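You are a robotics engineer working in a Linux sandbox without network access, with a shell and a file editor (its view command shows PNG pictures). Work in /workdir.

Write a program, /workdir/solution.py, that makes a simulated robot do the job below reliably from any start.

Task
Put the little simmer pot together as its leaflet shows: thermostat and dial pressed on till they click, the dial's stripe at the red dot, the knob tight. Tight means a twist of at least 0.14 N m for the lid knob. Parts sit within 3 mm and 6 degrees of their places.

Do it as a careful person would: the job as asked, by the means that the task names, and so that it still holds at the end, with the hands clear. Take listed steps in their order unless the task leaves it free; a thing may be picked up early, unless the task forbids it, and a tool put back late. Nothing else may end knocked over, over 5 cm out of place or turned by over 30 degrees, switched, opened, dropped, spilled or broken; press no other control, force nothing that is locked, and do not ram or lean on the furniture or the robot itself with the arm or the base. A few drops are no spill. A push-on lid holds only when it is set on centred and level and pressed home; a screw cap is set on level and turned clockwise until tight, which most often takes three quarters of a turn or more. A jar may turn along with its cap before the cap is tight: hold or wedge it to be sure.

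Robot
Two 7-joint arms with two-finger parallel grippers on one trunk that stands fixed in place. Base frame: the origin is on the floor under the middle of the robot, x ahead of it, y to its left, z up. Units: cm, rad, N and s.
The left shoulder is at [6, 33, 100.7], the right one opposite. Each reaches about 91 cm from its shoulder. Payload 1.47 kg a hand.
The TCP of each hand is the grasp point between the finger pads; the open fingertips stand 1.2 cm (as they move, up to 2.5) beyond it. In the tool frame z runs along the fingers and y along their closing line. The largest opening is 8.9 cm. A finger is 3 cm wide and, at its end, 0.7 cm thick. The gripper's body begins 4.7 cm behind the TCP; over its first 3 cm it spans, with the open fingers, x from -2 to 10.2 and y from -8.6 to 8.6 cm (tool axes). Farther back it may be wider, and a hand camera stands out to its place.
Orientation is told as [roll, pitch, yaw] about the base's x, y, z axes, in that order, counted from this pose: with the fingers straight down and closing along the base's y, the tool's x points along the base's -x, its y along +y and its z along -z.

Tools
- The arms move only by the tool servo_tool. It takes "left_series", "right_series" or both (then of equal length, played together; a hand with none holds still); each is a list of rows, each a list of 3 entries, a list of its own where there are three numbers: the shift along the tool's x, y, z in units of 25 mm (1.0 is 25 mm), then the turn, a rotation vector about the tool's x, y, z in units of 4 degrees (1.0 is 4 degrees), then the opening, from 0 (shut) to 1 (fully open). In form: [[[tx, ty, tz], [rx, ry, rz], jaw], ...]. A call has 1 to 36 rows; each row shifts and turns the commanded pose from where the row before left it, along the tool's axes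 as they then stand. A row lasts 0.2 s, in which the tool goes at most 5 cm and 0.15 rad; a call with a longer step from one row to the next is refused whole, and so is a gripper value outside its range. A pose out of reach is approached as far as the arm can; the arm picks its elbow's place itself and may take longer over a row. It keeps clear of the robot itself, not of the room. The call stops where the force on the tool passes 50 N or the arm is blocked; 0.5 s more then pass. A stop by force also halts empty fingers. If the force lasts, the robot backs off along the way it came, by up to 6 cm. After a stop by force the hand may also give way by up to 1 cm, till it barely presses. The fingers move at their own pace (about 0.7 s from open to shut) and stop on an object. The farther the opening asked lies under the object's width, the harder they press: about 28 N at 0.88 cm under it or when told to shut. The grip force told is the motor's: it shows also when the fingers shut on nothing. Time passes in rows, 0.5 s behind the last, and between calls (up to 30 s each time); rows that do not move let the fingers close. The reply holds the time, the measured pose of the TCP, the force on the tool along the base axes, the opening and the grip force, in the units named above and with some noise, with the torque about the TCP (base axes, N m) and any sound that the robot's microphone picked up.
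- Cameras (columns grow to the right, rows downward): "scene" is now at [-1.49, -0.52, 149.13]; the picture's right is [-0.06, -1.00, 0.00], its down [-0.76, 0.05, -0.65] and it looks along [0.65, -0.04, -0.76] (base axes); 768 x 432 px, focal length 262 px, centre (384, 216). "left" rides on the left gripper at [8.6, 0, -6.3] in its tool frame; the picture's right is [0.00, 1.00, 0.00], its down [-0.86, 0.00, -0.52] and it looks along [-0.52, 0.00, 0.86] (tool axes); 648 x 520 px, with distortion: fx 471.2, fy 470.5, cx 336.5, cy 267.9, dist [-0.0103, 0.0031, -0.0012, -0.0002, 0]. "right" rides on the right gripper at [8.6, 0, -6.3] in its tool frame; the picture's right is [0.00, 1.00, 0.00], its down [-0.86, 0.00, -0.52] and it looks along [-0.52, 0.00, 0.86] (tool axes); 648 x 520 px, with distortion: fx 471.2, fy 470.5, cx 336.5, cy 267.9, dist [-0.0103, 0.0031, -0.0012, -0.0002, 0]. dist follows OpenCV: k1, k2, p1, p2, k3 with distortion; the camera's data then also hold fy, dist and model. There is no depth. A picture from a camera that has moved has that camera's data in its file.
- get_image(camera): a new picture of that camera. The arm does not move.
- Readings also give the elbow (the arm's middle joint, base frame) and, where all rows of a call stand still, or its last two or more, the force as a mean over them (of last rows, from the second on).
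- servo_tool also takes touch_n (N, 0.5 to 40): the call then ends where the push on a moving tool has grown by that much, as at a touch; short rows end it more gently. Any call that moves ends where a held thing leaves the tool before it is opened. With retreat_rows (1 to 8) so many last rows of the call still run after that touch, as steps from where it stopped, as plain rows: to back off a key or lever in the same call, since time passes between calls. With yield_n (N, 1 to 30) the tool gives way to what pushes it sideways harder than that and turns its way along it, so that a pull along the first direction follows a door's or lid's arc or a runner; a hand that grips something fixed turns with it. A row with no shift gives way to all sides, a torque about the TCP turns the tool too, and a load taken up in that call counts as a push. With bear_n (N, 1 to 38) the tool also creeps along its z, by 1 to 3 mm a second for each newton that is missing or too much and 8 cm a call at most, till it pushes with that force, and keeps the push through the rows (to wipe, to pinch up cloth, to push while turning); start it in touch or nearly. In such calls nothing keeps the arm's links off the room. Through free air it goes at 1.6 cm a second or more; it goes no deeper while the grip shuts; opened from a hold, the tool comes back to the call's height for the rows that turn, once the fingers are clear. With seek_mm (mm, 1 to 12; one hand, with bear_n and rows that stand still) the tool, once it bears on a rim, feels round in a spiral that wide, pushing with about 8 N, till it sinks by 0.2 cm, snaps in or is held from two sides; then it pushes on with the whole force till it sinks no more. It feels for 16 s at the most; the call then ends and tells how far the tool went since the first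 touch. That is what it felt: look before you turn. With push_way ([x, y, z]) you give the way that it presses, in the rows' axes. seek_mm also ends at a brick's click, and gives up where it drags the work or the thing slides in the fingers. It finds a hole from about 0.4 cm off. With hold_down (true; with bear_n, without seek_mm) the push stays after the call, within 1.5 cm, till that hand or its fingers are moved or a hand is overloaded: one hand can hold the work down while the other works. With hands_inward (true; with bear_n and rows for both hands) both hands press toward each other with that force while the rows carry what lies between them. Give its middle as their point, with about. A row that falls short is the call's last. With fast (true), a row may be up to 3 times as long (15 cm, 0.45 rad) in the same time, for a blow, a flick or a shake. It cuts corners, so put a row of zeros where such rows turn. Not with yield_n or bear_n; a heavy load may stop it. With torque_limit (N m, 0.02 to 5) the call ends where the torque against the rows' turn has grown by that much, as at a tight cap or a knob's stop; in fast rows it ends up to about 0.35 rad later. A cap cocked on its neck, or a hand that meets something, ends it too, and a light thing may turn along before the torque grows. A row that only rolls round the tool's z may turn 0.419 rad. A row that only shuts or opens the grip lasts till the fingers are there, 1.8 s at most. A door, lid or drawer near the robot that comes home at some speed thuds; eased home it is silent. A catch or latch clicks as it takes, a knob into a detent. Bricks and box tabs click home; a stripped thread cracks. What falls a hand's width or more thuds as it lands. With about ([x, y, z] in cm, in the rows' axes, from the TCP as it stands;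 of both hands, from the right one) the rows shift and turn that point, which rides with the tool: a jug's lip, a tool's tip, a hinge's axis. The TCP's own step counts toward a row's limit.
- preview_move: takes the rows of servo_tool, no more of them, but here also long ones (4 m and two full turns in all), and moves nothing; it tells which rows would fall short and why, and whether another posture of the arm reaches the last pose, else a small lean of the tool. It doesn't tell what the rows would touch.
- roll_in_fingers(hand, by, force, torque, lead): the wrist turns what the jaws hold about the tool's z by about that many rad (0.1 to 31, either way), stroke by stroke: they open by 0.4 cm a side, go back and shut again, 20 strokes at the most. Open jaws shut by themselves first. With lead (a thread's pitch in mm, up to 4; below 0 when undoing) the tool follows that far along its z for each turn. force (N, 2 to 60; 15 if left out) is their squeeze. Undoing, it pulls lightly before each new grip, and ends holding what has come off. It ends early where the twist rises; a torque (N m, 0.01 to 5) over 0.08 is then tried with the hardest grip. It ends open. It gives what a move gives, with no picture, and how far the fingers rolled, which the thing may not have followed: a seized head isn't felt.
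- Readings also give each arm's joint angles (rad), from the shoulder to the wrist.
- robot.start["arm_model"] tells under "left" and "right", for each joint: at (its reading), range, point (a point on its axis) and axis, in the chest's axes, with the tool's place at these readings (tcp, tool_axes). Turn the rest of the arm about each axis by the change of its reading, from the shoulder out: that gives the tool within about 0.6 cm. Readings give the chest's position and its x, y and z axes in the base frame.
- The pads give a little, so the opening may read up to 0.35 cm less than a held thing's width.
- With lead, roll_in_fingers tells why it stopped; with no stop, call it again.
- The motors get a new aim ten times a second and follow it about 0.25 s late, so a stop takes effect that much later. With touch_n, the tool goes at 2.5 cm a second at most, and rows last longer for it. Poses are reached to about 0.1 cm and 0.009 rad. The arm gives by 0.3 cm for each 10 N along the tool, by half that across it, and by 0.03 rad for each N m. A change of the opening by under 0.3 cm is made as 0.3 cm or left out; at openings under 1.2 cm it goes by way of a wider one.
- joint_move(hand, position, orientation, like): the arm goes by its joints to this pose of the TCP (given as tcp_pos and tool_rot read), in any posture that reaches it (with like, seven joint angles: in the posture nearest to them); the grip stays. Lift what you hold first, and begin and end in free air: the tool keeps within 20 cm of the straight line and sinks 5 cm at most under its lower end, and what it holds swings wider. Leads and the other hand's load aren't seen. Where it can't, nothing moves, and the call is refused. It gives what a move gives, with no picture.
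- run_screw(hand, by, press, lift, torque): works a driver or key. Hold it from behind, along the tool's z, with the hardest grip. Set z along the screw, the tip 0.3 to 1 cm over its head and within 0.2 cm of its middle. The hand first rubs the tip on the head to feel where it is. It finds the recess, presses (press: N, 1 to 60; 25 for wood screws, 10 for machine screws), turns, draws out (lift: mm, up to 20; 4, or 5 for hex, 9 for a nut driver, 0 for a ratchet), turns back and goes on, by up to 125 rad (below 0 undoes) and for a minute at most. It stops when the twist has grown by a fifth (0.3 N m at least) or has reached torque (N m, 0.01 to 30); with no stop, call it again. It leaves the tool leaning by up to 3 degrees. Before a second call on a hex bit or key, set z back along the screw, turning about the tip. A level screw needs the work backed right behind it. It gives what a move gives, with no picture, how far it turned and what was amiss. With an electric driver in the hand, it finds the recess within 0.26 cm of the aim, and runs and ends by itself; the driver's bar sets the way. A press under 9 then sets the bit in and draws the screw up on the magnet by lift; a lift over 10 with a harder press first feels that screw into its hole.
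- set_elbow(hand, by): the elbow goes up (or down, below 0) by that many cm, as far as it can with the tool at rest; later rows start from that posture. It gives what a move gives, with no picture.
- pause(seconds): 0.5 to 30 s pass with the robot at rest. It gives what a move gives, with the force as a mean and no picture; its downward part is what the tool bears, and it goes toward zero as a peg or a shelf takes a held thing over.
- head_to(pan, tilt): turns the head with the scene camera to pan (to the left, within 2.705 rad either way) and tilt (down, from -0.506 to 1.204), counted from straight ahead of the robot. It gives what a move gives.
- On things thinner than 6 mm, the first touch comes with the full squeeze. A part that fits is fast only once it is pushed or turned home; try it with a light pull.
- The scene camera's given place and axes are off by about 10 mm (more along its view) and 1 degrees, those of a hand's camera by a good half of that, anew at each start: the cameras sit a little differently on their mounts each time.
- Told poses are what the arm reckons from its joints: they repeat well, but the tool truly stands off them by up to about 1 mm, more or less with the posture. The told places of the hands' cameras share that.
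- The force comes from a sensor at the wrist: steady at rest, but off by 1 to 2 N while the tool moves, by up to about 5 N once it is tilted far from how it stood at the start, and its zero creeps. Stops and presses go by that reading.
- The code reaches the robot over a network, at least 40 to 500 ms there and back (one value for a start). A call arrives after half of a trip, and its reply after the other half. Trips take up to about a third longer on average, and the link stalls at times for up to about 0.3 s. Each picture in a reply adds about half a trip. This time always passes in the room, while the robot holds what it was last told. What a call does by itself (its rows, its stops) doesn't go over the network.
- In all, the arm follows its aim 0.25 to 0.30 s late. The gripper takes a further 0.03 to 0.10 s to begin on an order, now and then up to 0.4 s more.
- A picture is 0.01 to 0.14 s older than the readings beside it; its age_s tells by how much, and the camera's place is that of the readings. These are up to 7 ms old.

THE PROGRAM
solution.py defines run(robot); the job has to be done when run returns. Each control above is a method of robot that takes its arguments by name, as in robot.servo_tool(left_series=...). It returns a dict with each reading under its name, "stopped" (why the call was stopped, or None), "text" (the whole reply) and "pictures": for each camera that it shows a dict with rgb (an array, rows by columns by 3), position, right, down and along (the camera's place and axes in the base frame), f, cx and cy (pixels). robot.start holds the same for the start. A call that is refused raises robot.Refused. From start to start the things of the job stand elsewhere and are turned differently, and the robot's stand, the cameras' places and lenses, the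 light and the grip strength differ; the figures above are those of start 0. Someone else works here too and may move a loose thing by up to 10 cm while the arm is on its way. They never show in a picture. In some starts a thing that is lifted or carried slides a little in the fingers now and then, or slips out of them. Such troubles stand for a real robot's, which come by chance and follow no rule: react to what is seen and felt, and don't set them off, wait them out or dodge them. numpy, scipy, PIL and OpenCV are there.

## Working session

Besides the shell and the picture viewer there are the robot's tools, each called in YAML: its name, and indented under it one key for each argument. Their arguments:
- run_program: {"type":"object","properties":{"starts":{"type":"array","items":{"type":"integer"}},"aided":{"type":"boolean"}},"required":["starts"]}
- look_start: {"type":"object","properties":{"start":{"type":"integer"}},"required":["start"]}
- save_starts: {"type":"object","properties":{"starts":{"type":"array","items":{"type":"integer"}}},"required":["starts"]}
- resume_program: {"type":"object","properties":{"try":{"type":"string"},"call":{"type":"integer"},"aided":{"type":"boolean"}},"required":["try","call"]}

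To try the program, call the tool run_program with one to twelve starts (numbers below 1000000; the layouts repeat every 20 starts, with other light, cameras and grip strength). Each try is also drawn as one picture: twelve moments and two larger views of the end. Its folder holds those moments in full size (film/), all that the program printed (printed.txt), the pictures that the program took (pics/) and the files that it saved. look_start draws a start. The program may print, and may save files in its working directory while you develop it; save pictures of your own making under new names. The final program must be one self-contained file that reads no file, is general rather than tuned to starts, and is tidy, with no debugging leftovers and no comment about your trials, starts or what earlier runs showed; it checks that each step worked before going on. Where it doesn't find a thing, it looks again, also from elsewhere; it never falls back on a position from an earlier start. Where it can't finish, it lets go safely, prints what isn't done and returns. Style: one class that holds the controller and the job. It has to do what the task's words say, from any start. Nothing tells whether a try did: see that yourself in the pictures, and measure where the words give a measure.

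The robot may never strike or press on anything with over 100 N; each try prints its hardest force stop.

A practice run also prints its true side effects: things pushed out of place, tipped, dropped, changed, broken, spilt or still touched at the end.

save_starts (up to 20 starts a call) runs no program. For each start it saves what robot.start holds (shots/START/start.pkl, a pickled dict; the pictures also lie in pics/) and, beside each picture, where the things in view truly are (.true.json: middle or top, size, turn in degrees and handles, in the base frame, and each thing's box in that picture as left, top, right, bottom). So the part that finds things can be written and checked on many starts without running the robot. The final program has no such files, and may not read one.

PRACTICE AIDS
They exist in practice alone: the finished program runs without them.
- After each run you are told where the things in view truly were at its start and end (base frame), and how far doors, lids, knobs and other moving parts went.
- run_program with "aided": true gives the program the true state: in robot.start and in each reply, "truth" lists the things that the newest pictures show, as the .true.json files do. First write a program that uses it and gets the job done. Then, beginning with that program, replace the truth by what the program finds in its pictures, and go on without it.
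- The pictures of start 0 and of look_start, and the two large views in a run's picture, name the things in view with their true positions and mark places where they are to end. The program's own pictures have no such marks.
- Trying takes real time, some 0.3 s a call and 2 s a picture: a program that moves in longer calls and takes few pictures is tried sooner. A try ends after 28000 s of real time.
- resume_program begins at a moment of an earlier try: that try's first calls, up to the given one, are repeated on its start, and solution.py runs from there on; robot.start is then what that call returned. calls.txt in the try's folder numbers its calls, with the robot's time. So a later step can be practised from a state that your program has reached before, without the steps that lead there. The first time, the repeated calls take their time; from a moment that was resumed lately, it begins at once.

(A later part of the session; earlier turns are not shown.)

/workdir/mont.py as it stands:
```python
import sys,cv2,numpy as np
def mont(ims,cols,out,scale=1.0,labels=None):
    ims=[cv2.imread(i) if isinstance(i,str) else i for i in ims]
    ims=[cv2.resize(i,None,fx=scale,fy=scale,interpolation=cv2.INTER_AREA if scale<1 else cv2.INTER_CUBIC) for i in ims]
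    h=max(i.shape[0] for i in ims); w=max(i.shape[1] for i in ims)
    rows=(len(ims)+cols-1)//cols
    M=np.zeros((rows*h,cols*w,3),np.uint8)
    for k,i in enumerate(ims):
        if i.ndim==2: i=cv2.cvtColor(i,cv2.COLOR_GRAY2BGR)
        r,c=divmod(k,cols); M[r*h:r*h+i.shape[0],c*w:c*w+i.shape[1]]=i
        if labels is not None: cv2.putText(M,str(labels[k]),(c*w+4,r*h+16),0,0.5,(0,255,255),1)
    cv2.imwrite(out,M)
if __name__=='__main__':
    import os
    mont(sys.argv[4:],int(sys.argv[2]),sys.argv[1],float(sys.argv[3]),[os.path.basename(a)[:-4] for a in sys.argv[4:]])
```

```bash
cd /workdir && cat src/c_vision.py src/d_arm.py
```

```text
# --------------------------------------------------------------------------------------------- vision


def make_view(picture, hand, width):
    """A picture freed of distortion, with its edges and the told camera pose."""
    lens = np.array([[picture['f'], 0, picture['cx']], [0, picture.get('fy', picture['f']), picture['cy']], [0, 0, 1]])
    size = picture['rgb'].shape[1::-1]
    maps = cv2.initUndistortRectifyMap(lens, np.array(picture.get('dist', np.zeros(5))), None, lens, size, cv2.CV_32F)
    rgb = cv2.remap(picture['rgb'].astype(np.float32), *maps, cv2.INTER_CUBIC, borderMode=cv2.BORDER_REPLICATE)
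    rgb = cv2.GaussianBlur(np.maximum(rgb, 0), (0, 0), 0.75)
    told = frame(picture['position'])
    told[:3, :3] = Rotation.from_matrix(np.c_[picture['right'], picture['down'], picture['along']]).as_matrix()
    log, tensor = np.log(cv2.GaussianBlur(rgb, (0, 0), 0.9) + 4), edge_tensor(rgb)
    return Record(rgb=rgb, hue=log[..., ::2] - log[..., 1:2], lens=lens, told=told, tensor=tensor,
                  field=edge_field(tensor), hand=hand, blockers=[(hand_solids(width)[:8], hand)])


def correct(view, camera):
    """Sets the view's true pose and sorts its colours, given how the camera sits and how it renders grey."""
    red, blue = cv2.split(view.hue - np.float32(camera.cast))
    light = view.rgb[..., 1]
    wood, grey = (red > 0.09) & (red < 0.38) & (blue < -0.24) & (blue > -0.75), (abs(red) < 0.13) & (abs(blue) < 0.2)
    tints = {'wood': wood, 'grey': grey, 'dark': grey & (light < 0.67 * np.median(light[wood | grey])),
             'orange': (red > 0.4) & (blue < -0.45), 'blue': (blue > 0.2) & (red < -0.12),
             'gold': (red < 0.34) & ((blue < -0.52) | (light > 200))}
    view.pose = frame(camera.offset) @ view.told @ camera.mount
    view.tints = {name: mask.astype(np.float32) for name, mask in tints.items()}
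    return view


def edge_tensor(rgb):
    """Products of the colour gradients, relative to the local brightness."""
    bright = cv2.GaussianBlur(rgb.mean(2), (0, 0), 5)[..., None] + 30
    gx, gy = (cv2.Sobel(rgb, -1, *way) / (8 * bright) for way in ((1, 0), (0, 1)))
    return np.dstack([(gx * gx).mean(2), (gx * gy).mean(2), (gy * gy).mean(2)])


def edge_field(tensor):
    """Edge directions as doubled angles, of length near 1 on a clear edge and near 0 elsewhere."""
    xx, xy, yy = cv2.split(tensor)
    return np.dstack([xx - yy, 2 * xy]) / (xx + yy + FAINT_EDGE ** 2)[..., None]


FAINT_EDGE = 0.022


def doubled(normals):
    return np.stack([normals[..., 0] ** 2 - normals[..., 1] ** 2, 2 * normals[..., 0] * normals[..., 1]], -1)


def project(view, points):
    seen = apply(inv(view.pose), points) @ view.lens.T
    return seen[..., :2] / np.maximum(seen[..., 2:], 0.5)


def on_level(view, pixel, z):
    """The point at height z that a pixel shows."""
    ray = view.pose[:3, :3] @ inv(view.lens) @ (*pixel, 1)
    return view.pose[:3, 3] + ray * (z - view.pose[2, 3]) / ray[2]


def sample(image, pixels):
    pixels = pixels.astype(np.float32)
    return cv2.remap(image, pixels[..., 0], pixels[..., 1], cv2.INTER_LINEAR)


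def in_sight(view, points, blockers=()):
    pixels = project(view, points)
    seen = ((pixels > 4) & (pixels < np.array(view.rgb.shape[1::-1]) - 5)).all(1)
    for solids, pose in [*view.blockers, *blockers]:
        local = inv(pose)
        seen &= ~hidden(solids, apply(local, points), apply(local, view.pose[:3, 3]), 0.12)
    return seen


def contour(view, part, edges, pose, blockers=()):
    """The points of a part's edges that the view shows, in the part's frame, and their normals in the picture."""
    eye = apply(inv(pose), view.pose[:3, 3])
    side = np.cross(edges[:, 3:6], edges[:, :3] - eye)
    side /= norm(side, axis=1)[:, None]
    side, edges = np.vstack([side, -side[edges[:, 9] > 0]]), np.vstack([edges, edges[edges[:, 9] > 0]])
    points, out, rounding = edges[:, :3] + side * edges[:, 9:], edges[:, 6:9], edges[:, 9]
    rod = ~out.any(1)
    seen = (rounding == 0) | rod | ((side * out).sum(1) > 0.93)
    seen &= ~hidden(part.solids, points, eye, -0.05 - np.where(rod, 0, 0.35 * rounding))
    seen &= in_sight(view, apply(pose, points), blockers)
    points, tangents = points[seen], edges[seen, 3:6]
    along = project(view, apply(pose, points + 0.01 * tangents)) - project(view, apply(pose, points))
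    return points, along[:, ::-1] * (1, -1) / norm(along, axis=1)[:, None]


def match(view, pixels, normals, reach):
    """For each pixel, how far along its normal the best edge lies, and how clear that edge is."""
    steps = np.arange(-reach - 1, reach + 1.1, 0.5)
    xx, xy, yy = np.moveaxis(sample(view.tensor, pixels[:, None] + steps[:, None] * normals[:, None]), 2, 0)
    nx, ny = normals.T[:, :, None]
    power = xx * nx * nx + 2 * xy * nx * ny + yy * ny * ny
    strength = cv2.GaussianBlur(np.maximum(power, 0) / np.sqrt(xx + yy + 1e-9), (5, 1), 0.9)
    before, here, after = strength[:, :-2], strength[:, 1:-1], strength[:, 2:]
    clear = np.where((here > before) & (here >= after), here ** 2 / (here ** 2 + FAINT_EDGE ** 2), 0)
    best = np.arange(len(pixels)), (clear * here ** 0.3 * np.exp(-(steps[1:-1] / reach) ** 2)).argmax(1)
    bend = np.minimum(before[best] - 2 * here[best] + after[best], -1e-9)
    return steps[1:-1][best[1]] + 0.25 * np.clip((before[best] - after[best]) / bend, -1, 1), clear[best]


def fit(view, part, pose, slack, pivot=None, blockers=(), edges=None, reaches=(4, 2.5, 1.5)):
    """Moves a part's pose onto the edges of the view.  `slack` tells how freely it may shift along and turn
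    about the axes of `pivot`.  Returns the pose and the share of its visible edges that were found."""
    edges = part.edges if edges is None else edges
    pivot = frame(pose[:3, 3]) if pivot is None else pivot
    slack, change, score = np.array(slack, float), np.zeros(6), 0.0

    def posed(amounts):
        return pivot @ nudge(amounts * slack) @ inv(pivot) @ pose

    for reach in reaches:
        points, normals = contour(view, part, edges, posed(change), blockers)
        if len(points) < 12:
            return pose, 0.0

        def across(amounts):
            return (project(view, apply(posed(amounts), points)) * normals).sum(1)

        offsets, clear = match(view, project(view, apply(posed(change), points)), normals, reach)
        start = across(change)
        slopes = np.array([across(change + step) - start for step in 0.01 * np.eye(6)]).T / 0.01
        step, miss = np.zeros(6), offsets
        for scale in (reach, reach / 2, reach / 3, reach / 3):
            weighted = slopes.T * clear / (1 + (miss / scale) ** 2) ** 2 / 2
            step = np.linalg.solve(weighted @ slopes + np.eye(6), weighted @ offsets - change)
            miss = offsets - slopes @ step
        change = change + step
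        score = np.mean(clear * np.exp(-(miss / 1.3) ** 2))
    return posed(change), score


def search(view, part, edges, poses, reach, blockers=()):
    """Tries each pose with level shifts up to `reach`.  Returns (score, pose) pairs, the best first."""
    middle = middle_of(part, poses[0])
    size = view.lens[0, 0] / norm(middle - view.pose[:3, 3])
    stride = max(1.0, reach * size / 8)
    steps = np.arange(-round(reach * size / stride), round(reach * size / stride) + 1) * stride
    shifts = np.array(list(product(steps, steps)))
    field = cv2.GaussianBlur(view.field, (0, 0), 0.6 * stride)
    found = []
    for pose in poses:
        points, normals = contour(view, part, edges, pose, blockers)
        if len(points) > 5:
            pixels = project(view, apply(pose, points))
            scores = (sample(field, pixels + shifts[:, None]) * doubled(normals)).sum((1, 2)) / (len(points) + 6)
            moved = on_level(view, project(view, middle) + shifts[scores.argmax()], middle[2])
            found.append((scores.max(), shifted(pose, *(moved - middle))))
    return sorted(found, key=lambda pair: -pair[0])


def from_above(view, image, corner, cell, size, z):
    """The image laid on the level z, as a grid indexed [y, x] that begins at `corner`."""
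    grid = np.array([[cell, 0, corner[0]], [0, cell, corner[1]], [0, 0, z], [0, 0, 1]])
    return cv2.warpPerspective(image, view.lens @ inv(view.pose)[:3] @ grid, size,
                               flags=cv2.INTER_LINEAR | cv2.WARP_INVERSE_MAP)


def candidates(view, part, z, area, by_rims, count):
    """The places within area (x0, x1, y0, y1) at level z that look most like the part's circles, or its colour."""
    cell = 0.1 if by_rims and part.radius < 3 else 0.2
    margin = part.radius + 1.5
    corner = np.array(area[::2]) - margin
    size = tuple(int((area[i + 1] - area[i] + 2 * margin) / cell) for i in (0, 2))
    tint = from_above(view, view.tints[part.tint], corner, cell, size, z)
    if by_rims:
        blur = max(0.3, 0.4 * cell * view.lens[0, 0] / (view.pose[2, 3] - z))
        flat = from_above(view, cv2.GaussianBlur(view.rgb, (0, 0), blur), corner, cell, size, z)
        field = edge_field(edge_tensor(cv2.GaussianBlur(flat, (0, 0), 0.7)))
        offsets = np.stack(np.meshgrid(*2 * [np.arange(-int(margin / cell), int(margin / cell) + 1)]), -1) * cell
        radius = norm(offsets, axis=2) + 1e-9
        band = sum(np.exp(-((radius - rim) / cell) ** 2) / rim for rim in part.rims)
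        kernel = doubled(offsets / radius[..., None]) * (band / band.sum())[..., None]
        score = sum(cv2.filter2D(field[..., i], -1, kernel[..., i]) for i in (0, 1))
        score *= np.minimum(0.4 + 4 * cv2.GaussianBlur(tint, (0, 0), part.radius / cell), 1)
    else:
        spread = 0.45 * part.radius / cell
        score = cv2.GaussianBlur(tint, (0, 0), spread) - cv2.GaussianBlur(tint, (0, 0), 2.5 * spread)
    span = int(1 / cell) * 2 + 1
    rows, columns = np.nonzero((score == cv2.dilate(score, np.ones((span, span)))) & (score > 0.14))
    places = corner + cell * np.c_[columns, rows][np.argsort(-score[rows, columns])]
    return places[((places > area[::2]) & (places < area[1::2])).all(1)][:count]


ON_TABLE = (1, 1, 0, 0, 0, 0.3)


def settle_on_edges(view, part, pose, reach, blockers=(), turn_known=False, slack=ON_TABLE):
    """Fits a part that rests near the pose, in any turn about the vertical."""
    def best_turns(edges, about, period, step, shift, count):
        angles = np.arange(-2, 3) * step if turn_known else np.arange(0, period, step)
        turned = [about @ frame(yaw=angle) @ inv(about) @ pose for angle in angles]
        sectors = {}
        for _, start in search(view, part, edges, turned, shift, blockers):
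            sectors.setdefault(round(turn_of(start @ inv(pose))[2] * 2), start)
        return list(sectors.values())[:count]

    if abs(pose[2, 2]) > 0.9 and len(part.rounds):
        for _, start in search(view, part, part.rounds, [pose], reach, blockers):
            pose, _ = fit(view, part, start, (1, 1, 0, 0, 0, 0), None, blockers, part.rounds)
        starts = [pose]
        if len(part.marks):
            step = 0.09 if part.radius < 3 else 0.045
            starts = [start for shift in (0, 0.12 * part.radius)
                      for start in best_turns(part.marks, frame(pose[:3, 3]), part.period, step, shift, 2)]
    else:
        starts = best_turns(part.edges, frame(middle_of(part, pose)), 2 * pi, pi / 30, max(reach, 0.6), 5)
    fits = [fit(view, part, start, slack, None, blockers) for start in starts]
    return max(fits, key=lambda pair: pair[1] * (1 + tint_share(view, part, pair[0], blockers)), default=(pose, 0.0))


def fit_freely(view, part, pose, slack, pivot, blockers=()):
    """Like `fit`, but it also begins from poses that lie off along each of the wider slacks."""
    offsets = [side * amount * axis for axis, amount, wide in zip(np.eye(6), slack, 3 * [0.1] + 3 * [0.03])
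               for side in (-2, -1, 1, 2) if amount > wide]
    starts = [pivot @ nudge(offset) @ inv(pivot) @ pose for offset in [np.zeros(6), *offsets]]
    fits = [fit(view, part, start, slack, pivot, blockers, reaches=(7, 4, 2.5)) for start in starts]

    def merit(pair):
        change = inv(pivot) @ pair[0] @ inv(pose) @ pivot
        return pair[1] - 0.006 * norm(np.r_[change[:3, 3], turn_of(change)] / slack) ** 2

    return fit(view, part, max(fits, key=merit)[0], slack, pivot, blockers, reaches=(2.5, 1.5))


def settle_roughly(view, part, pose, reach, turn_known):
    """The same for a camera whose place is known only roughly."""
    return max((settle_on_edges(view, part, shifted(pose, z=z), reach, (), turn_known, (1, 1, 1, 0.02, 0.02, 0.3))
                for z in np.arange(-3, 4) * 0.6), key=lambda pair: pair[1])


def tint_share(view, part, pose, blockers=()):
    body = apply(pose, ring(*part.patch)[:, :3])
    body = body[in_sight(view, body, blockers)]
    return sample(view.tints[part.tint], project(view, body)[None]).mean() if len(body) else 0.0


def wood_share(view, part, pose):
    """How much bare table lies round the part."""
    hull = cv2.convexHull(project(view, apply(pose, part.edges[:, :3])).astype(np.int32))
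    around = np.zeros(view.rgb.shape[:2], np.uint8)
    cv2.polylines(around, [hull], True, 1, 20)
    cv2.fillConvexPoly(around, hull, 0)
    return view.tints['wood'][around > 0].sum() / (around.sum() + 1)


def sight_share(view, part, pose, blockers=()):
    return in_sight(view, apply(pose, part.edges[:, :3]), blockers).mean()


def calibrate(views, part, poses):
    """From the part's pose in each view, finds where it truly stands and how the camera sits on its mount."""
    first, unknowns = poses[0], np.zeros(10)

    def solution(values):
        return frame(first[:3, 3] + values[:3], heading(first) + values[3]), nudge(values[4:])

    def misses(values):
        pose, mount = solution(values)
        for view in views:
            view.pose = view.told @ mount
        return np.concatenate([values[4:] / (0.5, 0.5, 0.5, 0.02, 0.02, 0.02)] + [
            clear * ((project(view, apply(pose, points)) * normals).sum(1) - found)
            for view, points, normals, found, clear in matches])

    for reach in (2, 4, 2):
        matches = []
        for view, pose in zip(views, poses):
            points, normals = contour(view, part, part.edges, pose)
            pixels = project(view, apply(pose, points))
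            offsets, clear = match(view, pixels, normals, reach)
            matches.append((view, points, normals, (pixels * normals).sum(1) + offsets, clear))
        for loss in ('soft_l1', 'cauchy'):
            unknowns = least_squares(misses, unknowns, loss=loss).x
        error = np.median(abs(misses(unknowns)))
        poses = [solution(unknowns)[0]] * len(views)
    return *solution(unknowns), error


def bare_table(views, corner, cell, size, z):
    """A grid of the level z: 1 where wood was seen, -1 where only something else was, else 0."""
    wood = sum(from_above(view, cv2.blur(view.tints['wood'], (3, 3)), corner, cell, size, z) for view in views)
    seen = sum(from_above(view, np.ones_like(view.tints['wood']), corner, cell, size, z) for view in views)
    return np.where(seen > 0.9, 2 * np.minimum(wood, 1) - 1, 0).astype(np.float32)


def map_table(views, base):
    """The table's area (x0, x1, y0, y1) and the pose of the middle of the leaflet's foot."""
    cell, half = 0.5, 140
    offsets = (np.arange(2 * half + 1) - half) * cell
    bare = bare_table(views, base[:2, 3] + offsets[0], cell, (len(offsets),) * 2, base[2, 3])

    def brink(profile, side, nearest, farthest):
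        fall = side * np.convolve(profile, np.repeat((-1, 1), 6), 'same')
        return offsets[np.where((side * offsets > nearest) & (side * offsets < farthest), fall, -99).argmax()] - cell / 2

    front = brink(bare[abs(offsets) < 40].mean(0), -1, 15, 40)
    right, left = (brink(bare[:, abs(offsets) < 15].mean(1), side, 35, 65) for side in (-1, 1))
    x, y = np.meshgrid(*2 * [offsets[abs(offsets) < LEAFLET_WIDTH / 2 + 4]])
    best = []
    for yaw in np.arange(-0.24, 0.25, 0.02):
        behind, along = x * np.cos(yaw) + y * np.sin(yaw), abs(y * np.cos(yaw) - x * np.sin(yaw))
        foot = np.where(along < LEAFLET_WIDTH / 2, -np.sign(behind), 2.0 * (behind > 0)) * (abs(behind) < 2.5)
        score = cv2.filter2D(bare, -1, foot) - 1e6 * ~np.outer(abs(offsets) < 20, (offsets > 8) & (offsets < 35))
        row, column = np.unravel_index(score.argmax(), score.shape)
        best.append((score.max(), offsets[column], offsets[row], yaw))
    _, ahead, aside, yaw = max(best)
    return (np.array((front, ahead + 20, right, left)) + np.repeat(base[:2, 3], 2),
            frame(base[:3, 3] + (ahead, aside, 0), yaw))


# ----------------------------------------------------------------------------------------------- arms

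SIDES = {'right': -1, 'left': 1}
FLIP = np.diag([-1.0, 1, -1, 1])
FULLY_OPEN = 8.9
CAMERA, SIGHT = np.array((-8.62, 0, 6.27)), np.array((0.517, 0, -0.856))
JOINT_LOW, JOINT_HIGH = np.array((-2.9, -1.9, -1, 0.3, -2.2, 0.3, -2.8)), np.array((2.9, 1.9, 1, 3.0, 2.2, 2.9, 2.8))
LONGEST_REACH = 63.3


def make_arm(start, hand):
    model, chest = start['arm_model'][hand], frame(start['chest position'])
    chest[:3, :3] = np.array(start['chest axes']).T
    tool = frame(model['tcp'])
    tool[:3, :3] = np.array(model['tool_axes']).T
    points = apply(chest, model['point'])
    return Record(side=SIDES[hand], joints=np.array(model['at']), points=points, shoulder=points[0],
                  axes=np.array(model['axis']) @ chest[:3, :3].T, pose=chest @ tool @ FLIP)


def arm_at(arm, joints):
    """The hand's pose at these joint angles, and a point and the axis of each joint."""
    moved, points, axes = np.eye(4), [], []
    for point, axis, angle in zip(arm.points, arm.axes, joints - arm.joints):
        points.append(apply(moved, point))
        axes.append(moved[:3, :3] @ axis)
        turn = nudge((*point, *axis * angle))
        turn[:3, 3] -= turn[:3, :3] @ point
        moved = moved @ turn
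    return moved @ arm.pose, np.array(points), np.array(axes)


def bearing(arm, point):
    return np.arctan2(point[1] - arm.shoulder[1], point[0] - arm.shoulder[0])


def stretch(arm, pose):
    """About how far the wrist is from the shoulder, and how far it is rolled, with the hand at a pose."""
    x, y, z = apply(inv(pose), arm.shoulder)
    return np.hypot(np.hypot(x, y) - 7.6, z - 24.7), arm.side * np.arctan2(-y, x)


def posture(arm, pose):
    """Joint angles for a pose with the elbow above the arm's line, or None."""
    length, roll = stretch(arm, pose)
    if length > LONGEST_REACH + 1:
        return None
    joints = np.array((-arm.side * bearing(arm, pose[:3, 3]), 0.1, 0, 1.7, 0, 1.3, roll))
    for _ in range(40):
        reached, points, axes = arm_at(arm, joints)
        miss = np.r_[pose[:3, 3] - reached[:3, 3], 30 * turn_of(pose @ inv(reached))]
        if abs(miss).max() < 0.05:
            joints[6] = wrap(joints[6])
            inside = (joints > JOINT_LOW).all() and (joints < JOINT_HIGH).all()
            return joints if inside and norm(points[5] - arm.shoulder) < LONGEST_REACH else None
        slopes = np.c_[np.cross(axes, reached[:3, 3] - points), 30 * axes].T * (np.arange(7) != 2)
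        change = np.linalg.solve(slopes.T @ slopes + 0.3 * np.eye(7), slopes.T @ miss)
        joints += change / max(1, abs(change).max() / 0.4)
    return None


def swing(start, end):
    return np.linspace(start, end, int(abs(end - start).max() / 0.12) + 2)


def arm_balls(arm, joints):
    """Balls (middle, radius) that hold the forearm, which bulges to its right, and the wrist."""
    pose, points, axes = arm_at(arm, joints)
    elbow, wrist = points[3], points[5]
    right = -axes[3] * np.sign(axes[3] @ np.cross((0, 0, 1), wrist - arm.shoulder))
    middles = [elbow + 6.1 * right, (elbow + wrist) / 2 + 4.9 * right, elbow, (elbow + wrist) / 2, wrist,
               *apply(pose, [(0, 0, 17), (0, 0, 24)])]
    return np.c_[middles, (7, 7, 7, 7, 7, 5, 5.5)]


def aimed_at(point, span, yaw, pitch):
    """The pose of a hand whose camera looks at the point from that far."""
    return frame(point, yaw, pitch) @ frame(-CAMERA - span * SIGHT)


def rows_along(start, legs, jaw):
    """Rows for servo_tool that go straight to each (pose, longest shift of a row) in turn."""
    rows = []
    for goal, stride in legs:
        whole = inv(start) @ goal
        count = int(max(norm(whole[:3, 3]) / stride, norm(turn_of(whole)) / 0.1)) + 1
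        poses = [between(start, goal, k / count) @ FLIP for k in range(count + 1)]
        for move in (inv(a) @ b for a, b in zip(poses, poses[1:])):
            rows.append([(move[:3, 3] / 2.5).tolist(), (turn_of(move) / np.radians(4)).tolist(), jaw])
        start = goal
    return rows
```

```bash
cd /workdir && sed -n 1,330p src/e_job.py
```

```text
# ------------------------------------------------------------------------------------------------ job

TABLE_HEIGHT = 74.0
TIGHT = 0.24


class Setback(Exception):
    """A move or a step went wrong in a way that another try may mend."""


def thing_at(kind, pose, score):
    return Record(kind=kind, part=SHAPES[kind], pose=pose, score=score, fitted=False)


def ways_to_hold(thing, rest):
    """The ways in which either hand can hold a thing that lies as `rest` does."""
    return [Record(thing=thing, hand=hand, grip=grip, width=width)
            for grip, width in grips_of(thing.kind, bool(tilt(rest) > 1)) for hand in SIDES]


def nearest_turn(seat, pose, period):
    """The seat, turned as near to the pose as the part's symmetry allows."""
    angle = wrap(heading(pose) - heading(seat))
    return seat @ frame(yaw=angle - wrap(angle, period) if period else angle)


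class PotBuilder:
    def __init__(self, robot):
        self.robot, self.now = robot, robot.start
        self.arms = {hand: make_arm(robot.start, hand) for hand in SIDES}
        self.cameras = {hand: Record(mount=np.eye(4), offset=np.zeros(3), cast=(0, 0)) for hand in SIDES}
        self.hand, self.jaws, self.held = 'left', dict.fromkeys(SIDES, FULLY_OPEN), None
        self.table, self.area, self.leaflet = TABLE_HEIGHT, np.array((20, 100, -47.5, 47.5)), frame((200, 0, 0))
        self.things, self.base, self.efforts, self.parked, self.sounds = [], None, {}, False, []
        self.chance, self.setbacks = np.random.default_rng(0), 0

    # ------------------------------------------------------------------------------------- controller

    def call(self, control, **arguments):
        """Runs a control and returns why it stopped, if it did."""
        try:
            self.now = getattr(self.robot, control)(**arguments)
        except self.robot.Refused as refusal:
            raise Setback(f'{control} was refused: {refusal}') from refusal
        self.sounds += re.findall('snap|pop', str(self.now.get('heard')))
        return self.now['stopped']

    def reading(self, name):
        return np.array(self.now[f'{self.hand}_{name}'])

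    def pose(self):
        return frame(self.reading('tcp_pos'), *self.reading('tool_rot')[::-1])

    def servo(self, legs, **options):
        rows = rows_along(self.pose(), legs, self.jaws[self.hand] / FULLY_OPEN)
        for first in range(0, len(rows), 36):
            if stopped := self.call('servo_tool', **{f'{self.hand}_series': rows[first:first + 36]}, **options):
                return stopped
        return None

    def glide(self, goal, stride=2.5):
        if stopped := self.servo([(goal, stride)]):
            raise Setback(stopped)

    def settle(self, goal):
        """Glides to a pose and takes out what is left of the error."""
        for _ in range(3):
            self.glide(goal, 1.0)
            miss = inv(self.pose()) @ goal
            if norm(miss[:3, 3]) < 0.03 and norm(turn_of(miss)) < 0.004:
                break

    def lower(self, goal, slow, touch):
        """Goes down to the goal, slowly over the last cm of it, and tells whether a touch ended the move."""
        start = self.pose()
        share = 1 - slow / max(norm(goal[:3, 3] - start[:3, 3]), 0.01)
        legs = [(between(start, goal, share), 0.7)] if share > 0 else []
        return bool(self.servo(legs + [(goal, 0.15)], touch_n=touch))

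    def set_jaw(self, width):
        self.jaws[self.hand] = min(width, FULLY_OPEN)
        self.call('servo_tool', **{f'{self.hand}_series': [[[0, 0, 0], [0, 0, 0], self.jaws[self.hand] / FULLY_OPEN]]})

    def rise(self, z=None):
        pose = self.pose()
        z = self.carry_height(pose, self.held and self.held.part, self.held and pose @ self.hold) if z is None else z
        if z > pose[2, 3] + 0.3:
            self.glide(shifted(pose, z=z - pose[2, 3]), 2.0)

    def travel(self, goal):
        """Lifts the hand clear and goes through free air to a pose."""
        arm, here = self.arms[self.hand], self.pose()
        if apart(goal, here) < 8 and norm(turn_of(inv(here) @ goal)) < 0.6 and self.clear_between(here, goal):
            return self.glide(goal)
        self.rise()
        for joints in self.route(goal):
            pose = arm_at(arm, joints)[0]
            try:
                stopped = self.call('joint_move', hand=self.hand, position=pose[:3, 3].tolist(), like=joints.tolist(),
                                    orientation=Rotation.from_matrix(pose[:3, :3]).as_euler('xyz').tolist())
            except Setback:
                stopped = self.servo([(arm_at(arm, each)[0], 4) for each in swing(self.reading('joint angles'), joints)])
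            if stopped:
                raise Setback(stopped)

    def park(self):
        self.travel(frame((33, 31 * SIDES[self.hand], self.table + 40), pi))

    def use(self, hand):
        if hand != self.hand:
            self.park()
            self.hand, self.parked = hand, True

    # --------------------------------------------------------------------------------------- planning

    def bodies(self, *but):
        return [(thing.part.solids, thing.pose) for thing in self.things
                if not any(thing is other for other in (self.held, *but))]

    def room(self, hand):
        """The leaflet, the wall at the table's right edge, the counter at its left, and the other arm."""
        right, left = self.area[2:]
        others = [box(-50, 200, right - 50, right + 0.3, -99, 200), box(-50, 200, left - 0.3, left + 50, -99, 27)]
        others += [box(-20, 44, -23 * SIDES[hand], -50 * SIDES[hand], 37, 90)] * self.parked
        return [(LEAFLET, self.leaflet), (np.array(others), frame((0, 0, self.table)))]

    def gap(self, hand, balls, *but):
        """How near balls (middle, radius) come to the room and the things."""
        least = 3.0
        for solids, pose in self.room(hand) + self.bodies(*but):
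            points = apply(inv(pose), balls[:, :3])
            near = distance(bounds(solids), points) - balls[:, 3] < least
            if near.any():
                least = min(least, (distance(solids, points[near]) - balls[near, 3]).min())
        return least

    def clearance(self, hand, pose, width, *but, joints=None, load=()):
        """How near an arm comes to anything with its hand at a pose; below zero also where it is out of reach."""
        arm, points = self.arms[hand], apply(pose, np.vstack([hand_points(round(width, 1)), *load]))
        if points[:, 2].min() < self.table + 0.2 or (joints is None and (joints := posture(arm, pose)) is None):
            return -9.0
        return self.gap(hand, np.vstack([np.c_[points, np.zeros(len(points))], arm_balls(arm, joints)]), *but)

    def moving_clearance(self, pose, joints=None):
        load = [apply(self.hold, self.held.part.edges[::3, :3])] if self.held else []
        return self.clearance(self.hand, pose, float(self.reading('width')), joints=joints, load=load)

    def clear_between(self, here, goal):
        rolls = [stretch(self.arms[self.hand], pose)[1] for pose in (here, goal)]
        return np.ptp(rolls) < 1 and all(self.moving_clearance(between(here, goal, k / 5)) > 0.25 for k in range(6))

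    def route(self, goal):
        """Postures on a way to the goal, by a detour where the direct swing would pass too near a thing."""
        arm, start = self.arms[self.hand], self.reading('joint angles')
        end = posture(arm, goal)
        if end is None:
            raise Setback('a pose is out of reach')

        def gap_along(*postures):
            return min(self.moving_clearance(arm_at(arm, joints)[0], joints)
                       for a, b in zip(postures, postures[1:]) for joints in swing(a, b))

        def detours():
            yield [end]
            for up, back, across in sorted(product((3, 8, 14), (0, 8, -8, 16), (0, 8, 16)), key=norm):
                for shares in ((0.5,), (0.1, 0.9)):
                    poses = [arm_at(arm, start + share * (end - start))[0] for share in shares]
                    vias = [posture(arm, shifted(pose, -back, -arm.side * across, up)) for pose in poses]
                    if all(via is not None for via in vias):
                        yield [*vias, end]

        enough, best = min(1.5, gap_along(start, start), gap_along(end, end)) - 0.2, (-np.inf, [])
        for route in detours():
            best = max(best, (gap_along(start, *route), route), key=lambda pair: pair[0])
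            if best[0] > enough:
                break
        if best[0] < min(enough, 0):
            raise Setback('no clear way for the arm')
        return best[1]

    def carry_height(self, pose, part=None, part_pose=None):
        """The height of the TCP at which the hand and the part in it pass over all things."""
        lowest = apply(pose, hand_points(2.0))[:, 2].min()
        if part:
            lowest = min(lowest, apply(part_pose, part.solids[:, [1, 2, 5]])[:, 2].min() - 1)
        top = max([thing.pose[2, 3] + thing.part.height for thing in self.things] + [self.table + 10.5])
        return top + 1.7 + pose[2, 3] - lowest

    def above(self, pose, part, part_pose):
        return shifted(pose, z=self.carry_height(pose, part, part_pose) - pose[2, 3])

    def strain(self, hand, pose):
        """A quick measure of how awkward a pose is."""
        length, roll = stretch(self.arms[hand], shifted(pose, z=7))
        return 2.5 * tilt(pose) + 0.2 * max(length - 57, 25 - length, 0) + 0.01 * length + max(abs(roll) - 2.1, 0)

    def effort(self, way, rest):
        """What it costs to hold a thing that way where it rests at a pose, infinite where that is not possible."""
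        hand, thing, pose, opening = way.hand, way.thing, rest @ way.grip, way.width + SPARE_OPENING
        key = (hand, id(thing), way.width, *pose.round(2).ravel())
        if key not in self.efforts:
            gap = self.clearance(hand, pose, opening, thing)
            possible = gap > 0.25 and self.clearance(hand, self.above(pose, thing.part, rest), opening, thing) > 0.25
            self.efforts[key] = self.strain(hand, pose) + 1.5 * max(1.2 - gap, 0) if possible else np.inf
        return self.efforts[key]

    def plan(self, things, targets):
        """A good way to take one of the things to one of the target poses, or None."""
        ways = [way for thing in things for way in ways_to_hold(thing, thing.pose)]
        here, plans, self.efforts = self.pose(), [], {}
        for way in ways:
            pick = way.thing.pose @ way.grip
            way.cost = 0.15 * abs(wrap(heading(pick) - heading(here))) if way.hand == self.hand else 0.6
            way.cost += self.setbacks * self.chance.uniform(0, 0.3) + 0.02 * apart(pick, targets[0])
            way.rank = way.cost + self.strain(way.hand, pick) + min(
                self.strain(way.hand, target @ way.grip) for target in targets[::len(targets) // 13 + 1])
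        for way in sorted(ways, key=lambda each: each.rank):
            way.cost += self.effort(way, way.thing.pose)
            if way.cost < np.inf:
                costs = [self.effort(way, target) + 0.1 * abs(wrap(heading(target) - heading(way.thing.pose)))
                         for target in targets]
                way.cost, way.target = way.cost + min(costs), targets[np.argmin(costs)]
                plans += [way] * bool(way.cost < np.inf)
            if len(plans) > 25:
                break
        return min(plans, key=lambda each: each.cost, default=None)

    def stopovers(self, thing, rest, goals):
        """Poses on clear places of the table from which a thing that rests like that can go to one of the goals."""
        self.efforts = {}
        ways = [way for way in ways_to_hold(thing, rest) if any(self.effort(way, goal) < 3.5 for goal in goals)]
        poses = [spot @ frame(yaw=yaw) @ rest for spot in self.free_spots(thing) for yaw in TURNS[::2]]
        return [pose for pose in poses if any(self.effort(way, pose) < 3.5 for way in ways)]

    def free_spots(self, thing):
        """Clear places on the table near the pot, the handiest first."""
        spots = []
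        for ahead, aside in product(range(-18, 4, 3), range(-30, 31, 3)):
            spot = frame(self.base.pose[:3, 3] + (ahead, aside, 0))
            ball = np.r_[spot[:2, 3], self.table + 1, thing.part.radius + 2]
            if spot[0, 3] - ball[3] > max(self.area[0] + 3, 30) and (gap := self.gap(self.hand, ball[None], thing)) > 0.5:
                spots.append((0.3 * apart(spot, thing.pose) + apart(spot, self.base.pose) - 4 * gap, spot))
        chosen = []
        for _, spot in sorted(spots, key=lambda pair: pair[0]):
            chosen += [spot] * all(apart(spot, other) > 7 for other in chosen)
        return chosen[:7]

    # ----------------------------------------------------------------------------------------- seeing

    def look(self):
        picture = self.robot.get_image(camera=self.hand)['pictures'][self.hand]
        return correct(make_view(picture, self.pose(), float(self.reading('width'))), self.cameras[self.hand])

    def look_at(self, point, span, yaw, pitch):
        """Takes a picture of a point from the free pose that comes nearest to the one asked for."""
        back = np.array((*polar(-1, bearing(self.arms[self.hand], point)), 0))
        changes = product((0, 1, -1, 2, -2, 4, -4), (0, 1, -1, 2, -2), (0, 1, -1, 2, 3, 5), (0, 1, 2))
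        for turn, lean, draw, nearer in sorted(changes, key=norm):
            pose = aimed_at(point + 3.5 * draw * back, span * (1 - 0.1 * nearer), yaw + 0.25 * turn, pitch + 0.15 * lean)
            pose = shifted(pose, z=max(self.carry_height(pose) - pose[2, 3], 0))
            if self.moving_clearance(pose) > 1:
                self.travel(pose)
                return self.look()
        raise Setback('no place to look from')

    def loose(self, kind):
        return [thing for thing in self.things if thing.kind == kind and not thing.fitted]

    def missing(self):
        return [kind for kind in SHAPES if COUNTS[kind] > sum(thing.kind == kind and thing.score > 0 for thing in self.things)]

    def judge(self, view, kind, pose, reach, blockers, turn_known=False):
        """Fits a part that lies near the pose; its score is zero where it is not there."""
        part = SHAPES[kind]
        pose, score = settle_on_edges(view, part, pose, reach, blockers, turn_known)
        coloured = tint_share(view, part, pose, blockers) > 0.25 or (kind == 'thermostat' and tilt(pose) < 1)
        return pose, score if score > part.least and coloured else 0.0

    def detect(self, view, kinds):
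        """Adds what the view shows of these kinds; where finds overlap or are too many, the clearest stay."""
        for kind in sorted(kinds, key=lambda each: -SHAPES[each].radius):
            part, finds = SHAPES[kind], []
            blockers = [(LEAFLET, self.leaflet)] + [(thing.part.solids, thing.pose) for thing in self.things
                                                    if thing.fitted or thing.part.radius > 2 * part.radius]
            for rest in rests_of(kind):
                by_rims = tilt(rest) < 1 and len(part.rims) > 0
                level = self.table + (part.rim_z if by_rims else 1.2)
                for place in candidates(view, part, level, self.area, by_rims, 3 if part.radius > 3 else 7):
                    pose, score = self.judge(view, kind, frame((*place, self.table)) @ rest, 0.4 if by_rims else 0.9, blockers)
                    if score and sight_share(view, part, pose, blockers) > 0.6:
                        finds.append(thing_at(kind, pose, score))
            kept = []
            for thing in sorted(self.things + finds, key=lambda each: (not each.fitted, -each.score)):
                room = thing.fitted or sum(other.kind == thing.kind for other in kept) < COUNTS[thing.kind]
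                if room and (thing.fitted or not any(overlap(thing, other) for other in kept)):
                    kept.append(thing)
            self.things = kept

    def observe(self, view, wanted=None):
        """Brings the loose things up to date with a view, and looks in it for any that are missing."""
        for thing in self.things:
            blockers = self.bodies(thing) + [(LEAFLET, self.leaflet)]
            if not thing.fitted and sight_share(view, thing.part, thing.pose, blockers) > (0.3 if thing is wanted else 0.85):
                pose, thing.score = self.judge(view, thing.kind, thing.pose, 1.0, blockers, True)
                thing.pose = pose if thing.score else thing.pose
        self.detect(view, self.missing())

    def search_for(self, kinds, near):
        """Looks over the table, from near a place outward and from two sides, till none of these is missing."""
        x, y, _ = self.base.pose[:3, 3]
        spots = [np.array((x + ahead, y + aside, self.table)) for ahead in (-12, 8) for aside in (-36, -13, 13, 36)]
        spots = [near] + sorted(spots, key=lambda spot: norm(spot - near) + 25 * ((spot[1] - y) * (near[1] - y) < 0))
        for turn, spot in product((2.2, 4.2), spots):
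            if not set(kinds) & set(self.missing()):
                return
            with suppress(Setback):
                self.use('left' if spot[1] > y else 'right')
                self.observe(self.look_at(spot, 38, bearing(self.arms[self.hand], spot) + SIDES[self.hand] * turn, 0.3))

    def find_base(self):
        part, side = SHAPES['base'], SIDES[self.hand]
        for x, y in ((54, 0), (64, -8), (44, -8), (64, 12), (44, 12)):
            self.travel(frame((x - 2, y + 2 * side, self.table + 38), side * pi / 2, 0.45))
            view = self.look()
            for place in candidates(view, part, self.table + part.rim_z, (30, 90, -35, 35), True, 4):
                pose, score = settle_roughly(view, part, frame((*place, self.table)), 0.5, False)
                if score > part.least:
                    return thing_at('base', frame((*pose[:2, 3], self.table), heading(pose)), score), view
```

```bash
cd /workdir && sed -n 330,610p src/e_job.py; cat dev.py
```

```text
                    return thing_at('base', frame((*pose[:2, 3], self.table), heading(pose)), score), view
        raise Setback('the base was not found')

    def calibrate_camera(self):
        """Learns from looks at the base how this hand's camera sits and how it renders grey."""
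        base, side, views, poses = self.base, SIDES[self.hand], [], []
        point = apply(base.pose, (-1, 0, 3))
        wishes = [(0.6, 0, 27), (2.2, 0.1, 30), (3.6, 0.5, 24), (5.4, 0, 24), (4.4, 0.2, 28), (3, 0.4, 28), (1.4, 0.2, 25)]
        for turn, pitch, span in wishes:
            view = self.look_at(point, span, bearing(self.arms[self.hand], point) + side * turn, pitch)
            pose, score = settle_roughly(view, base.part, base.pose, 2.5, True)
            if score > base.part.least:
                views, poses = views + [view], poses + [pose]
            if len(views) >= 4:
                pose, mount, error = calibrate(views, base.part, poses)
                if error < 0.45:
                    patch = apply(pose, ring(*base.part.patch)[:, :3])
                    cast = np.median([sample(view.hue, project(view, patch)[None])[0] for view in views], (0, 1))
                    offset = np.mean([apply(view.hand, CAMERA) - view.told[:3, 3] for view in views], 0)
                    self.cameras[self.hand] = Record(mount=mount, offset=offset, cast=cast)
                    base.pose, self.table = shifted(pose, *offset), pose[2, 3] + offset[2]
                    return views
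        raise Setback('the camera could not be calibrated')

    def survey(self):
        """Finds the base, calibrates both cameras on it, then maps the table and all that lies on it."""
        self.use('right')
        self.base, first = self.find_base()
        self.base.fitted, self.things = True, [self.base]
        x, y, _ = self.base.pose[:3, 3]
        self.area, self.leaflet = np.array((x - 25, x + 35, y - 47.5, y + 47.5)), frame((x + 10, y, self.table))
        close, wide = [], []
        for hand, side in SIDES.items():
            self.use(hand)
            close += [correct(view, self.cameras[hand]) for view in self.calibrate_camera()]
            for aside, pitch in ((10, 0.4), (37, 0.2)):
                wide.append(self.look_at(np.array((x - 3, y + side * aside, self.table)), 47, side * pi / 2, pitch))
        wide.append(correct(first, self.cameras['right']))
        self.area, self.leaflet = map_table(close + wide, self.base.pose)
        for view in wide:
            self.detect(view, [kind for kind in SHAPES if COUNTS[kind]])
        for view in close:
            self.detect(view, self.missing())
        self.search_for(self.missing(), self.base.pose[:3, 3])

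    # --------------------------------------------------------------------------------------- handling

    def take(self, things, targets):
        """Picks one of the things up in a way that suits a target; returns that way, or None if there is none."""
        way = self.plan(things, targets)
        for _ in range(5):
            if way is None:
                return None
            thing, pick = way.thing, way.thing.pose @ way.grip
            self.use(way.hand)
            self.observe(self.look_at(middle_of(thing.part, thing.pose), 19 + 1.2 * thing.part.radius, heading(pick),
                                      max(-np.arcsin(pick[2, 0]), 0)), thing)
            things = [each for each in self.loose(thing.kind) if each.score and apart(each.pose, thing.pose) < 12]
            if not things:
                raise Setback(f'the {thing.kind} is not where it was seen')
            seen = any(each is thing for each in things)
            way = self.plan([thing] if seen else things, targets)
            if seen and way and way.hand == self.hand:
                self.grasp(way)
                self.glide(shifted(self.pose(), z=1), 0.4)
                self.rise()
                self.check_grip()
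                return way
        raise Setback(f'the {thing.kind} was not seen steadily')

    def grasp(self, way):
        """Shuts the fingers on a thing and sees how it sits in them."""
        thing, pick = way.thing, way.thing.pose @ way.grip
        self.set_jaw(way.width + SPARE_OPENING)
        self.travel(self.above(pick, None, None))
        if self.lower(pick, 0.5, 4):
            raise Setback(f'the fingers met something on their way to the {thing.kind}')
        self.settle(pick)
        self.set_jaw(0)
        self.held, self.hold, self.width = thing, inv(self.pose()) @ thing.pose, way.width
        self.check_grip()
        self.measure_hold(self.look(), (0.15, 0.08, 0.02, 0.02, 0.01, 0.1), frame(apply(self.pose(), PADS), heading(pick)))

    def check_grip(self):
        if not -min(0.45, self.width / 2) < self.reading('width') - self.width < 0.6:
            raise Setback(f'the {self.held.kind} is not in the fingers as it should be')

    def carry(self, target):
        """Brings the held thing high over a pose."""
        self.travel(self.above(target @ inv(self.hold), self.held.part, target))
        self.check_grip()

    def measure_hold(self, view, slack, pivot):
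        pose, score = fit_freely(view, self.held.part, view.hand @ self.hold, slack, pivot)
        if score < 0.25:
            raise Setback(f'the {self.held.kind} is not seen in the fingers')
        self.hold = inv(view.hand) @ pose
        return score

    def measure_host(self, view, host):
        """Brings the pose of a fitted part, and of all that sits on it, up to date; tells how clearly it was seen."""
        blockers = self.bodies(host) + ([(self.held.part.solids, view.hand @ self.hold)] if self.held else [])
        slack = (0.15, 0.15, 0.03, 0.001, 0.001, 0.01)
        pose, score = fit_freely(view, host.part, host.pose, slack, frame(host.pose[:3, 3]), blockers)
        if score > 0.35:
            self.move_pot(host, pose)
        return score

    def move_pot(self, host, pose):
        move, kinds = pose @ inv(host.pose), list(SHAPES)
        for thing in self.things:
            if thing.fitted and kinds.index(thing.kind) >= kinds.index(host.kind):
                thing.pose = move @ thing.pose

    def release(self):
        thing, self.held = self.held, None
        thing.pose = self.pose() @ self.hold
        self.set_jaw(self.width + SPARE_OPENING)
        self.glide(shifted(self.pose(), z=2), 0.7)
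        self.rise()

    def set_down(self, target):
        self.carry(target)
        thing, goal = self.held, target @ inv(self.hold)
        self.lower(shifted(goal, z=-0.2), 1.0, 3)
        self.release()
        thing.pose = frame((*target[:2, 3], self.table), heading(target)) @ rests_of(thing.kind)[int(tilt(target) > 1)]

    def stage(self, things, seats):
        """Moves one of the things a stage nearer to lying so that it can be taken to a seat."""
        for thing in things:
            targets = self.stopovers(thing, np.eye(4), seats)
            stages = [targets]
            if tilt(thing.pose) > 1:
                leaning = [frame((0, 0, thing.part.radius * np.sin(lean)), pitch=lean) for lean in (0.0, 0.15, 0.3)]
                targets = [target @ lean for target in targets for lean in leaning]
                stages = chain([targets], (self.stopovers(thing, rest, targets) for rest in rests_of(thing.kind)[1:]))
            for targets in stages:
                if targets and (way := self.take([thing], targets)):
                    return self.set_down(way.target)
        raise Setback(f'no way to take the {things[0].kind}')

    def fetch(self, step, host):
        """Takes a part of the step's kind in a way that suits its seat."""
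        period = SHAPES[step.kind].period
        seats = [host.pose @ step.seat @ frame(yaw=yaw) for yaw in (np.arange(0, 6.2, period) if period else TURNS)]
        for _ in range(4):
            if not any(thing.score for thing in self.loose(step.kind)):
                self.search_for([step.kind], (self.loose(step.kind) or [host])[0].pose[:3, 3])
            things = [thing for thing in self.loose(step.kind) if thing.score]
            if not things:
                raise Setback(f'no {step.kind} was found')
            if way := self.take(things, seats):
                return way
            self.stage(things, seats)
        raise Setback(f'no way to bring the {step.kind} to its place')

    def sink(self, seat):
        """Lowers the held part and tells whether it came down to its seat."""
        for touch in (4, 7):
            self.lower(shifted(seat, z=-0.45) @ inv(self.hold), 2.0, touch)
            if (self.pose() @ self.hold)[2, 3] < seat[2, 3] + 0.3:
                return True
        return False

    def insert(self, step, host, target):
        """Lines the held part up over its seat, as one picture shows both, and lowers it there."""
        part = self.held.part
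        self.carry(target)
        for aside in ((0, 0), (0, 0), (0.15, 0), (-0.15, 0), (0, 0.15), (0, -0.15)):
            self.glide(shifted(target, z=step.depth + 1.2) @ inv(self.hold), 1.5)
            self.check_grip()
            view = self.look()
            self.measure_hold(view, part.play, frame(apply(view.hand, PADS), heading(view.hand)))
            self.measure_host(view, host)
            target = nearest_turn(host.pose @ step.seat, view.hand @ self.hold, part.period)
            seat = shifted(target, *apply(frame(yaw=heading(view.hand)), (*aside, 0)))
            self.settle(shifted(seat, z=step.depth + 0.3) @ inv(self.hold))
            if self.sink(seat):
                return
            self.glide(shifted(seat, z=step.depth + 0.3) @ inv(self.hold), 0.5)
        raise Setback(f'the {step.kind} does not go down to its place')

    def inspect(self, step, thing, host):
        """Looks at a part that was let go on the pot; returns its seat and whether it sits there."""
        part = thing.part
        view = self.look_at(middle_of(part, thing.pose), 15 + 1.5 * part.radius, heading(self.pose()),
                            max(-np.arcsin(self.pose()[2, 0]), 0))
        self.measure_host(view, host)
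        seat = nearest_turn(host.pose @ step.seat, thing.pose, part.period)
        slack = (0.2, 0.2, 0.08, 0.04, 0.04, 0.05 if part.radius < 3 else 0.02)
        thing.pose, thing.score = fit_freely(view, part, seat, slack, frame(middle_of(part, seat)), self.bodies(thing))
        if thing.score < 0.3:
            thing.score = 0
            raise Setback(f'the {thing.kind} is not seen in its place')
        off = inv(seat) @ thing.pose
        turned = abs(turn_of(off)[2]) if part.period else 0
        return seat, norm(middle_of(part, off)[:2]) < 0.15 and off[2, 3] < 0.3 and max(tilt(off), turned) < 0.06

    def adjust(self, way, seat):
        """Takes hold of a part that sits a little off, and slides it to its seat."""
        self.grasp(way)
        high = max((self.pose() @ self.hold)[2, 3] - seat[2, 3], 0)
        self.servo([(shifted(seat, z=high + 0.05) @ inv(self.hold), 0.1)], touch_n=6)
        self.sink(seat)
        self.release()

    def click(self, thing):
        """Presses on a part with the shut fingers till it is heard to snap home."""
        self.set_jaw(0)
        hand, top = self.pose(), apply(thing.pose, (0, 0, thing.part.height))
        pitch = -np.arcsin(hand[2, 0])
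        tip = (1.5 * np.sign(pitch) * (abs(pitch) > 0.07), 0, -fingertip(0))
        goal = frame(top, heading(hand), pitch * (abs(pitch) > 0.07)) @ frame(-np.array(tip))
        self.travel(self.above(goal, None, None))
        self.lower(shifted(goal, z=-0.4), 1.0, 3)
        for _ in range(8):
            if self.sounds[-1:] == ['snap'] or self.reading('force')[2] > 36:
                break
            self.glide(shifted(self.pose(), z=-0.3), 0.15)
        self.glide(shifted(self.pose(), z=3), 0.7)
        self.set_jaw(3)
        if self.sounds[-1:] != ['snap']:
            raise Setback(f'the {thing.kind} did not click')

    def screw(self):
        pass

    def install(self, step):
        """Does one step of the leaflet and checks it."""
        host = next(thing for thing in self.things if thing.kind == step.host)
        way = self.fetch(step, host)
        thing, self.sounds = way.thing, []
        self.insert(step, host, way.target)
        if step.finish == 'screw':
            self.screw()
        self.release()
        for tries_left in (3, 2, 1, 0):
            seat, seated = self.inspect(step, thing, host)
            if seated:
                break
            if not tries_left:
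                raise Setback(f'the {step.kind} does not stay in its place')
            self.adjust(way, seat)
        thing.pose = frame(thing.pose[:3, 3], heading(thing.pose))
        if step.finish == 'click':
            self.click(thing)
        thing.fitted = True

    def recover(self):
        """Lets go safely and lifts the hand clear."""
        if self.held and self.reading('width') > self.width / 2:
            self.set_down(self.free_spots(self.held)[0] @ frame(yaw=heading(self.pose() @ self.hold)))
        elif self.held:
            self.held.score, self.held = 0, None
        self.rise()

    def build(self):
        self.survey()
        for step in STEPS:
            self.setbacks = 0
            for _ in range(4):
                try:
                    self.install(step)
                    break
                except Setback as setback:
                    print(setback)
                    self.setbacks += 1
                    self.recover()
            else:
                print('not done', step.kind)
                break
        self.park()


def run(robot):
    PotBuilder(robot).build()
import glob,pickle,os,time,sys
exec(''.join(open('/workdir/src/'+f).read() for f in ('a_geom.py','b_parts.py','c_vision.py','d_arm.py')))
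from mont import mont
np.set_printoptions(precision=2,suppress=True,linewidth=200)
def hpose(last,h):
    r,p,y=last[h+'_tool_rot']; return frame(last[h+'_tcp_pos'],y,p,r)
def loadv(f,mount=None):
    r=pickle.load(open(f,'rb')); h,p=list(r['pictures'].items())[0]; v=correct(make_view(p,np.eye(4),8.8),Record(mount=np.eye(4),offset=(0,0,0),cast=(0,0))); v.hand=h; v.truth=r.get('truth'); v.file=f
    if 'last' in r: v.H=hpose(r['last'],h); v.w=r['last'][h+'_width']
    else:
        C=frame((-8.62,0,6.27)); C[:3,:3]=np.array([[0,1,0],[0.856,0,0.517],[0.517,0,-0.856]]).T; v.H=v.told@inv(C); v.w=8.87
    pass; v.blockers=[(hand_solids(v.w)[:8],v.H)]
    if mount is not None: v.pose=v.told@mount[h]
    return v
def draw(v,items,scale=2,crop=None,g=0.65):
    im=cv2.resize((255*(np.clip(v.rgb[...,::-1],0,255)/255)**g).astype('u1'),None,fx=scale,fy=scale,interpolation=cv2.INTER_CUBIC); A=[]
    for k,pose,*b in items:
        part=SHAPES[k]; P,n=contour(v,part,part.edges,pose,*b)
        if not len(P): continue
        px=project(v,apply(pose,P)); o,c=match(v,px,n,2); A.append(px)
        for p,oo,cc in zip(px,o,c): cv2.circle(im,tuple(np.round((p+0.5)*scale-0.5).astype(int)),1,(0,255,0) if abs(oo)<0.8 and cc>0.4 else (0,255,255) if cc>0.4 else (0,0,255),-1)
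    if crop and A:
        A=np.vstack(A); lo=np.maximum(A.min(0)-12,0)*scale; hi=(A.max(0)+12)*scale; im=im[int(lo[1]):int(hi[1]),int(lo[0]):int(hi[0])]
        s=crop/max(im.shape); im=cv2.resize(im,None,fx=s,fy=s,interpolation=cv2.INTER_AREA)
    return im
def tpose(t):
    n=t['name'].split()[-1]; c=t['centre']; a=np.radians(t['yaw'])
    if n=='base': return n,frame((c[0]-2.9*np.sin(a),c[1]+2.9*np.cos(a),74),a+pi/2)
    if t['tilt']>45: return n,frame((c[0],c[1],74),a)@frame((-1.3,0,1),pitch=pi/2)
    return n,frame((c[0],c[1],74),a+{'dial':-pi/2,'shield':pi/2,'plate':pi/2}.get(n,0))
def loadd(f):
    r=pickle.load(open(f,'rb')); h,p=list(r['pictures'].items())[0]; H=hpose(r['last'],h); w=r['last'][h+'_width']
    c=r['cameras'][h]; c=Record(mount=c[0],cast=c[1],offset=(0,0,0)) if isinstance(c,tuple) else c; v=correct(make_view(p,H,w),c); v.side,v.H,v.w,v.r,v.truth,v.file=h,H,w,r,r['truth'],f
    v.held=[(k,H@r['hold']) for k,P,s,fit_,held in r['things'] if held]; v.things=[(k,P) for k,P,s,fit_,held in r['things'] if not held]; return v
def imf(d,n): return glob.glob(f'runs/{d}*/im{n:03d}_*.pkl')[0]
def overlay(v,scale=1):
    A=v.held+v.things; return draw(v,[(k,P,[(SHAPES[a].solids,b) for a,b in A if b is not P]) for k,P in A],scale)
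```

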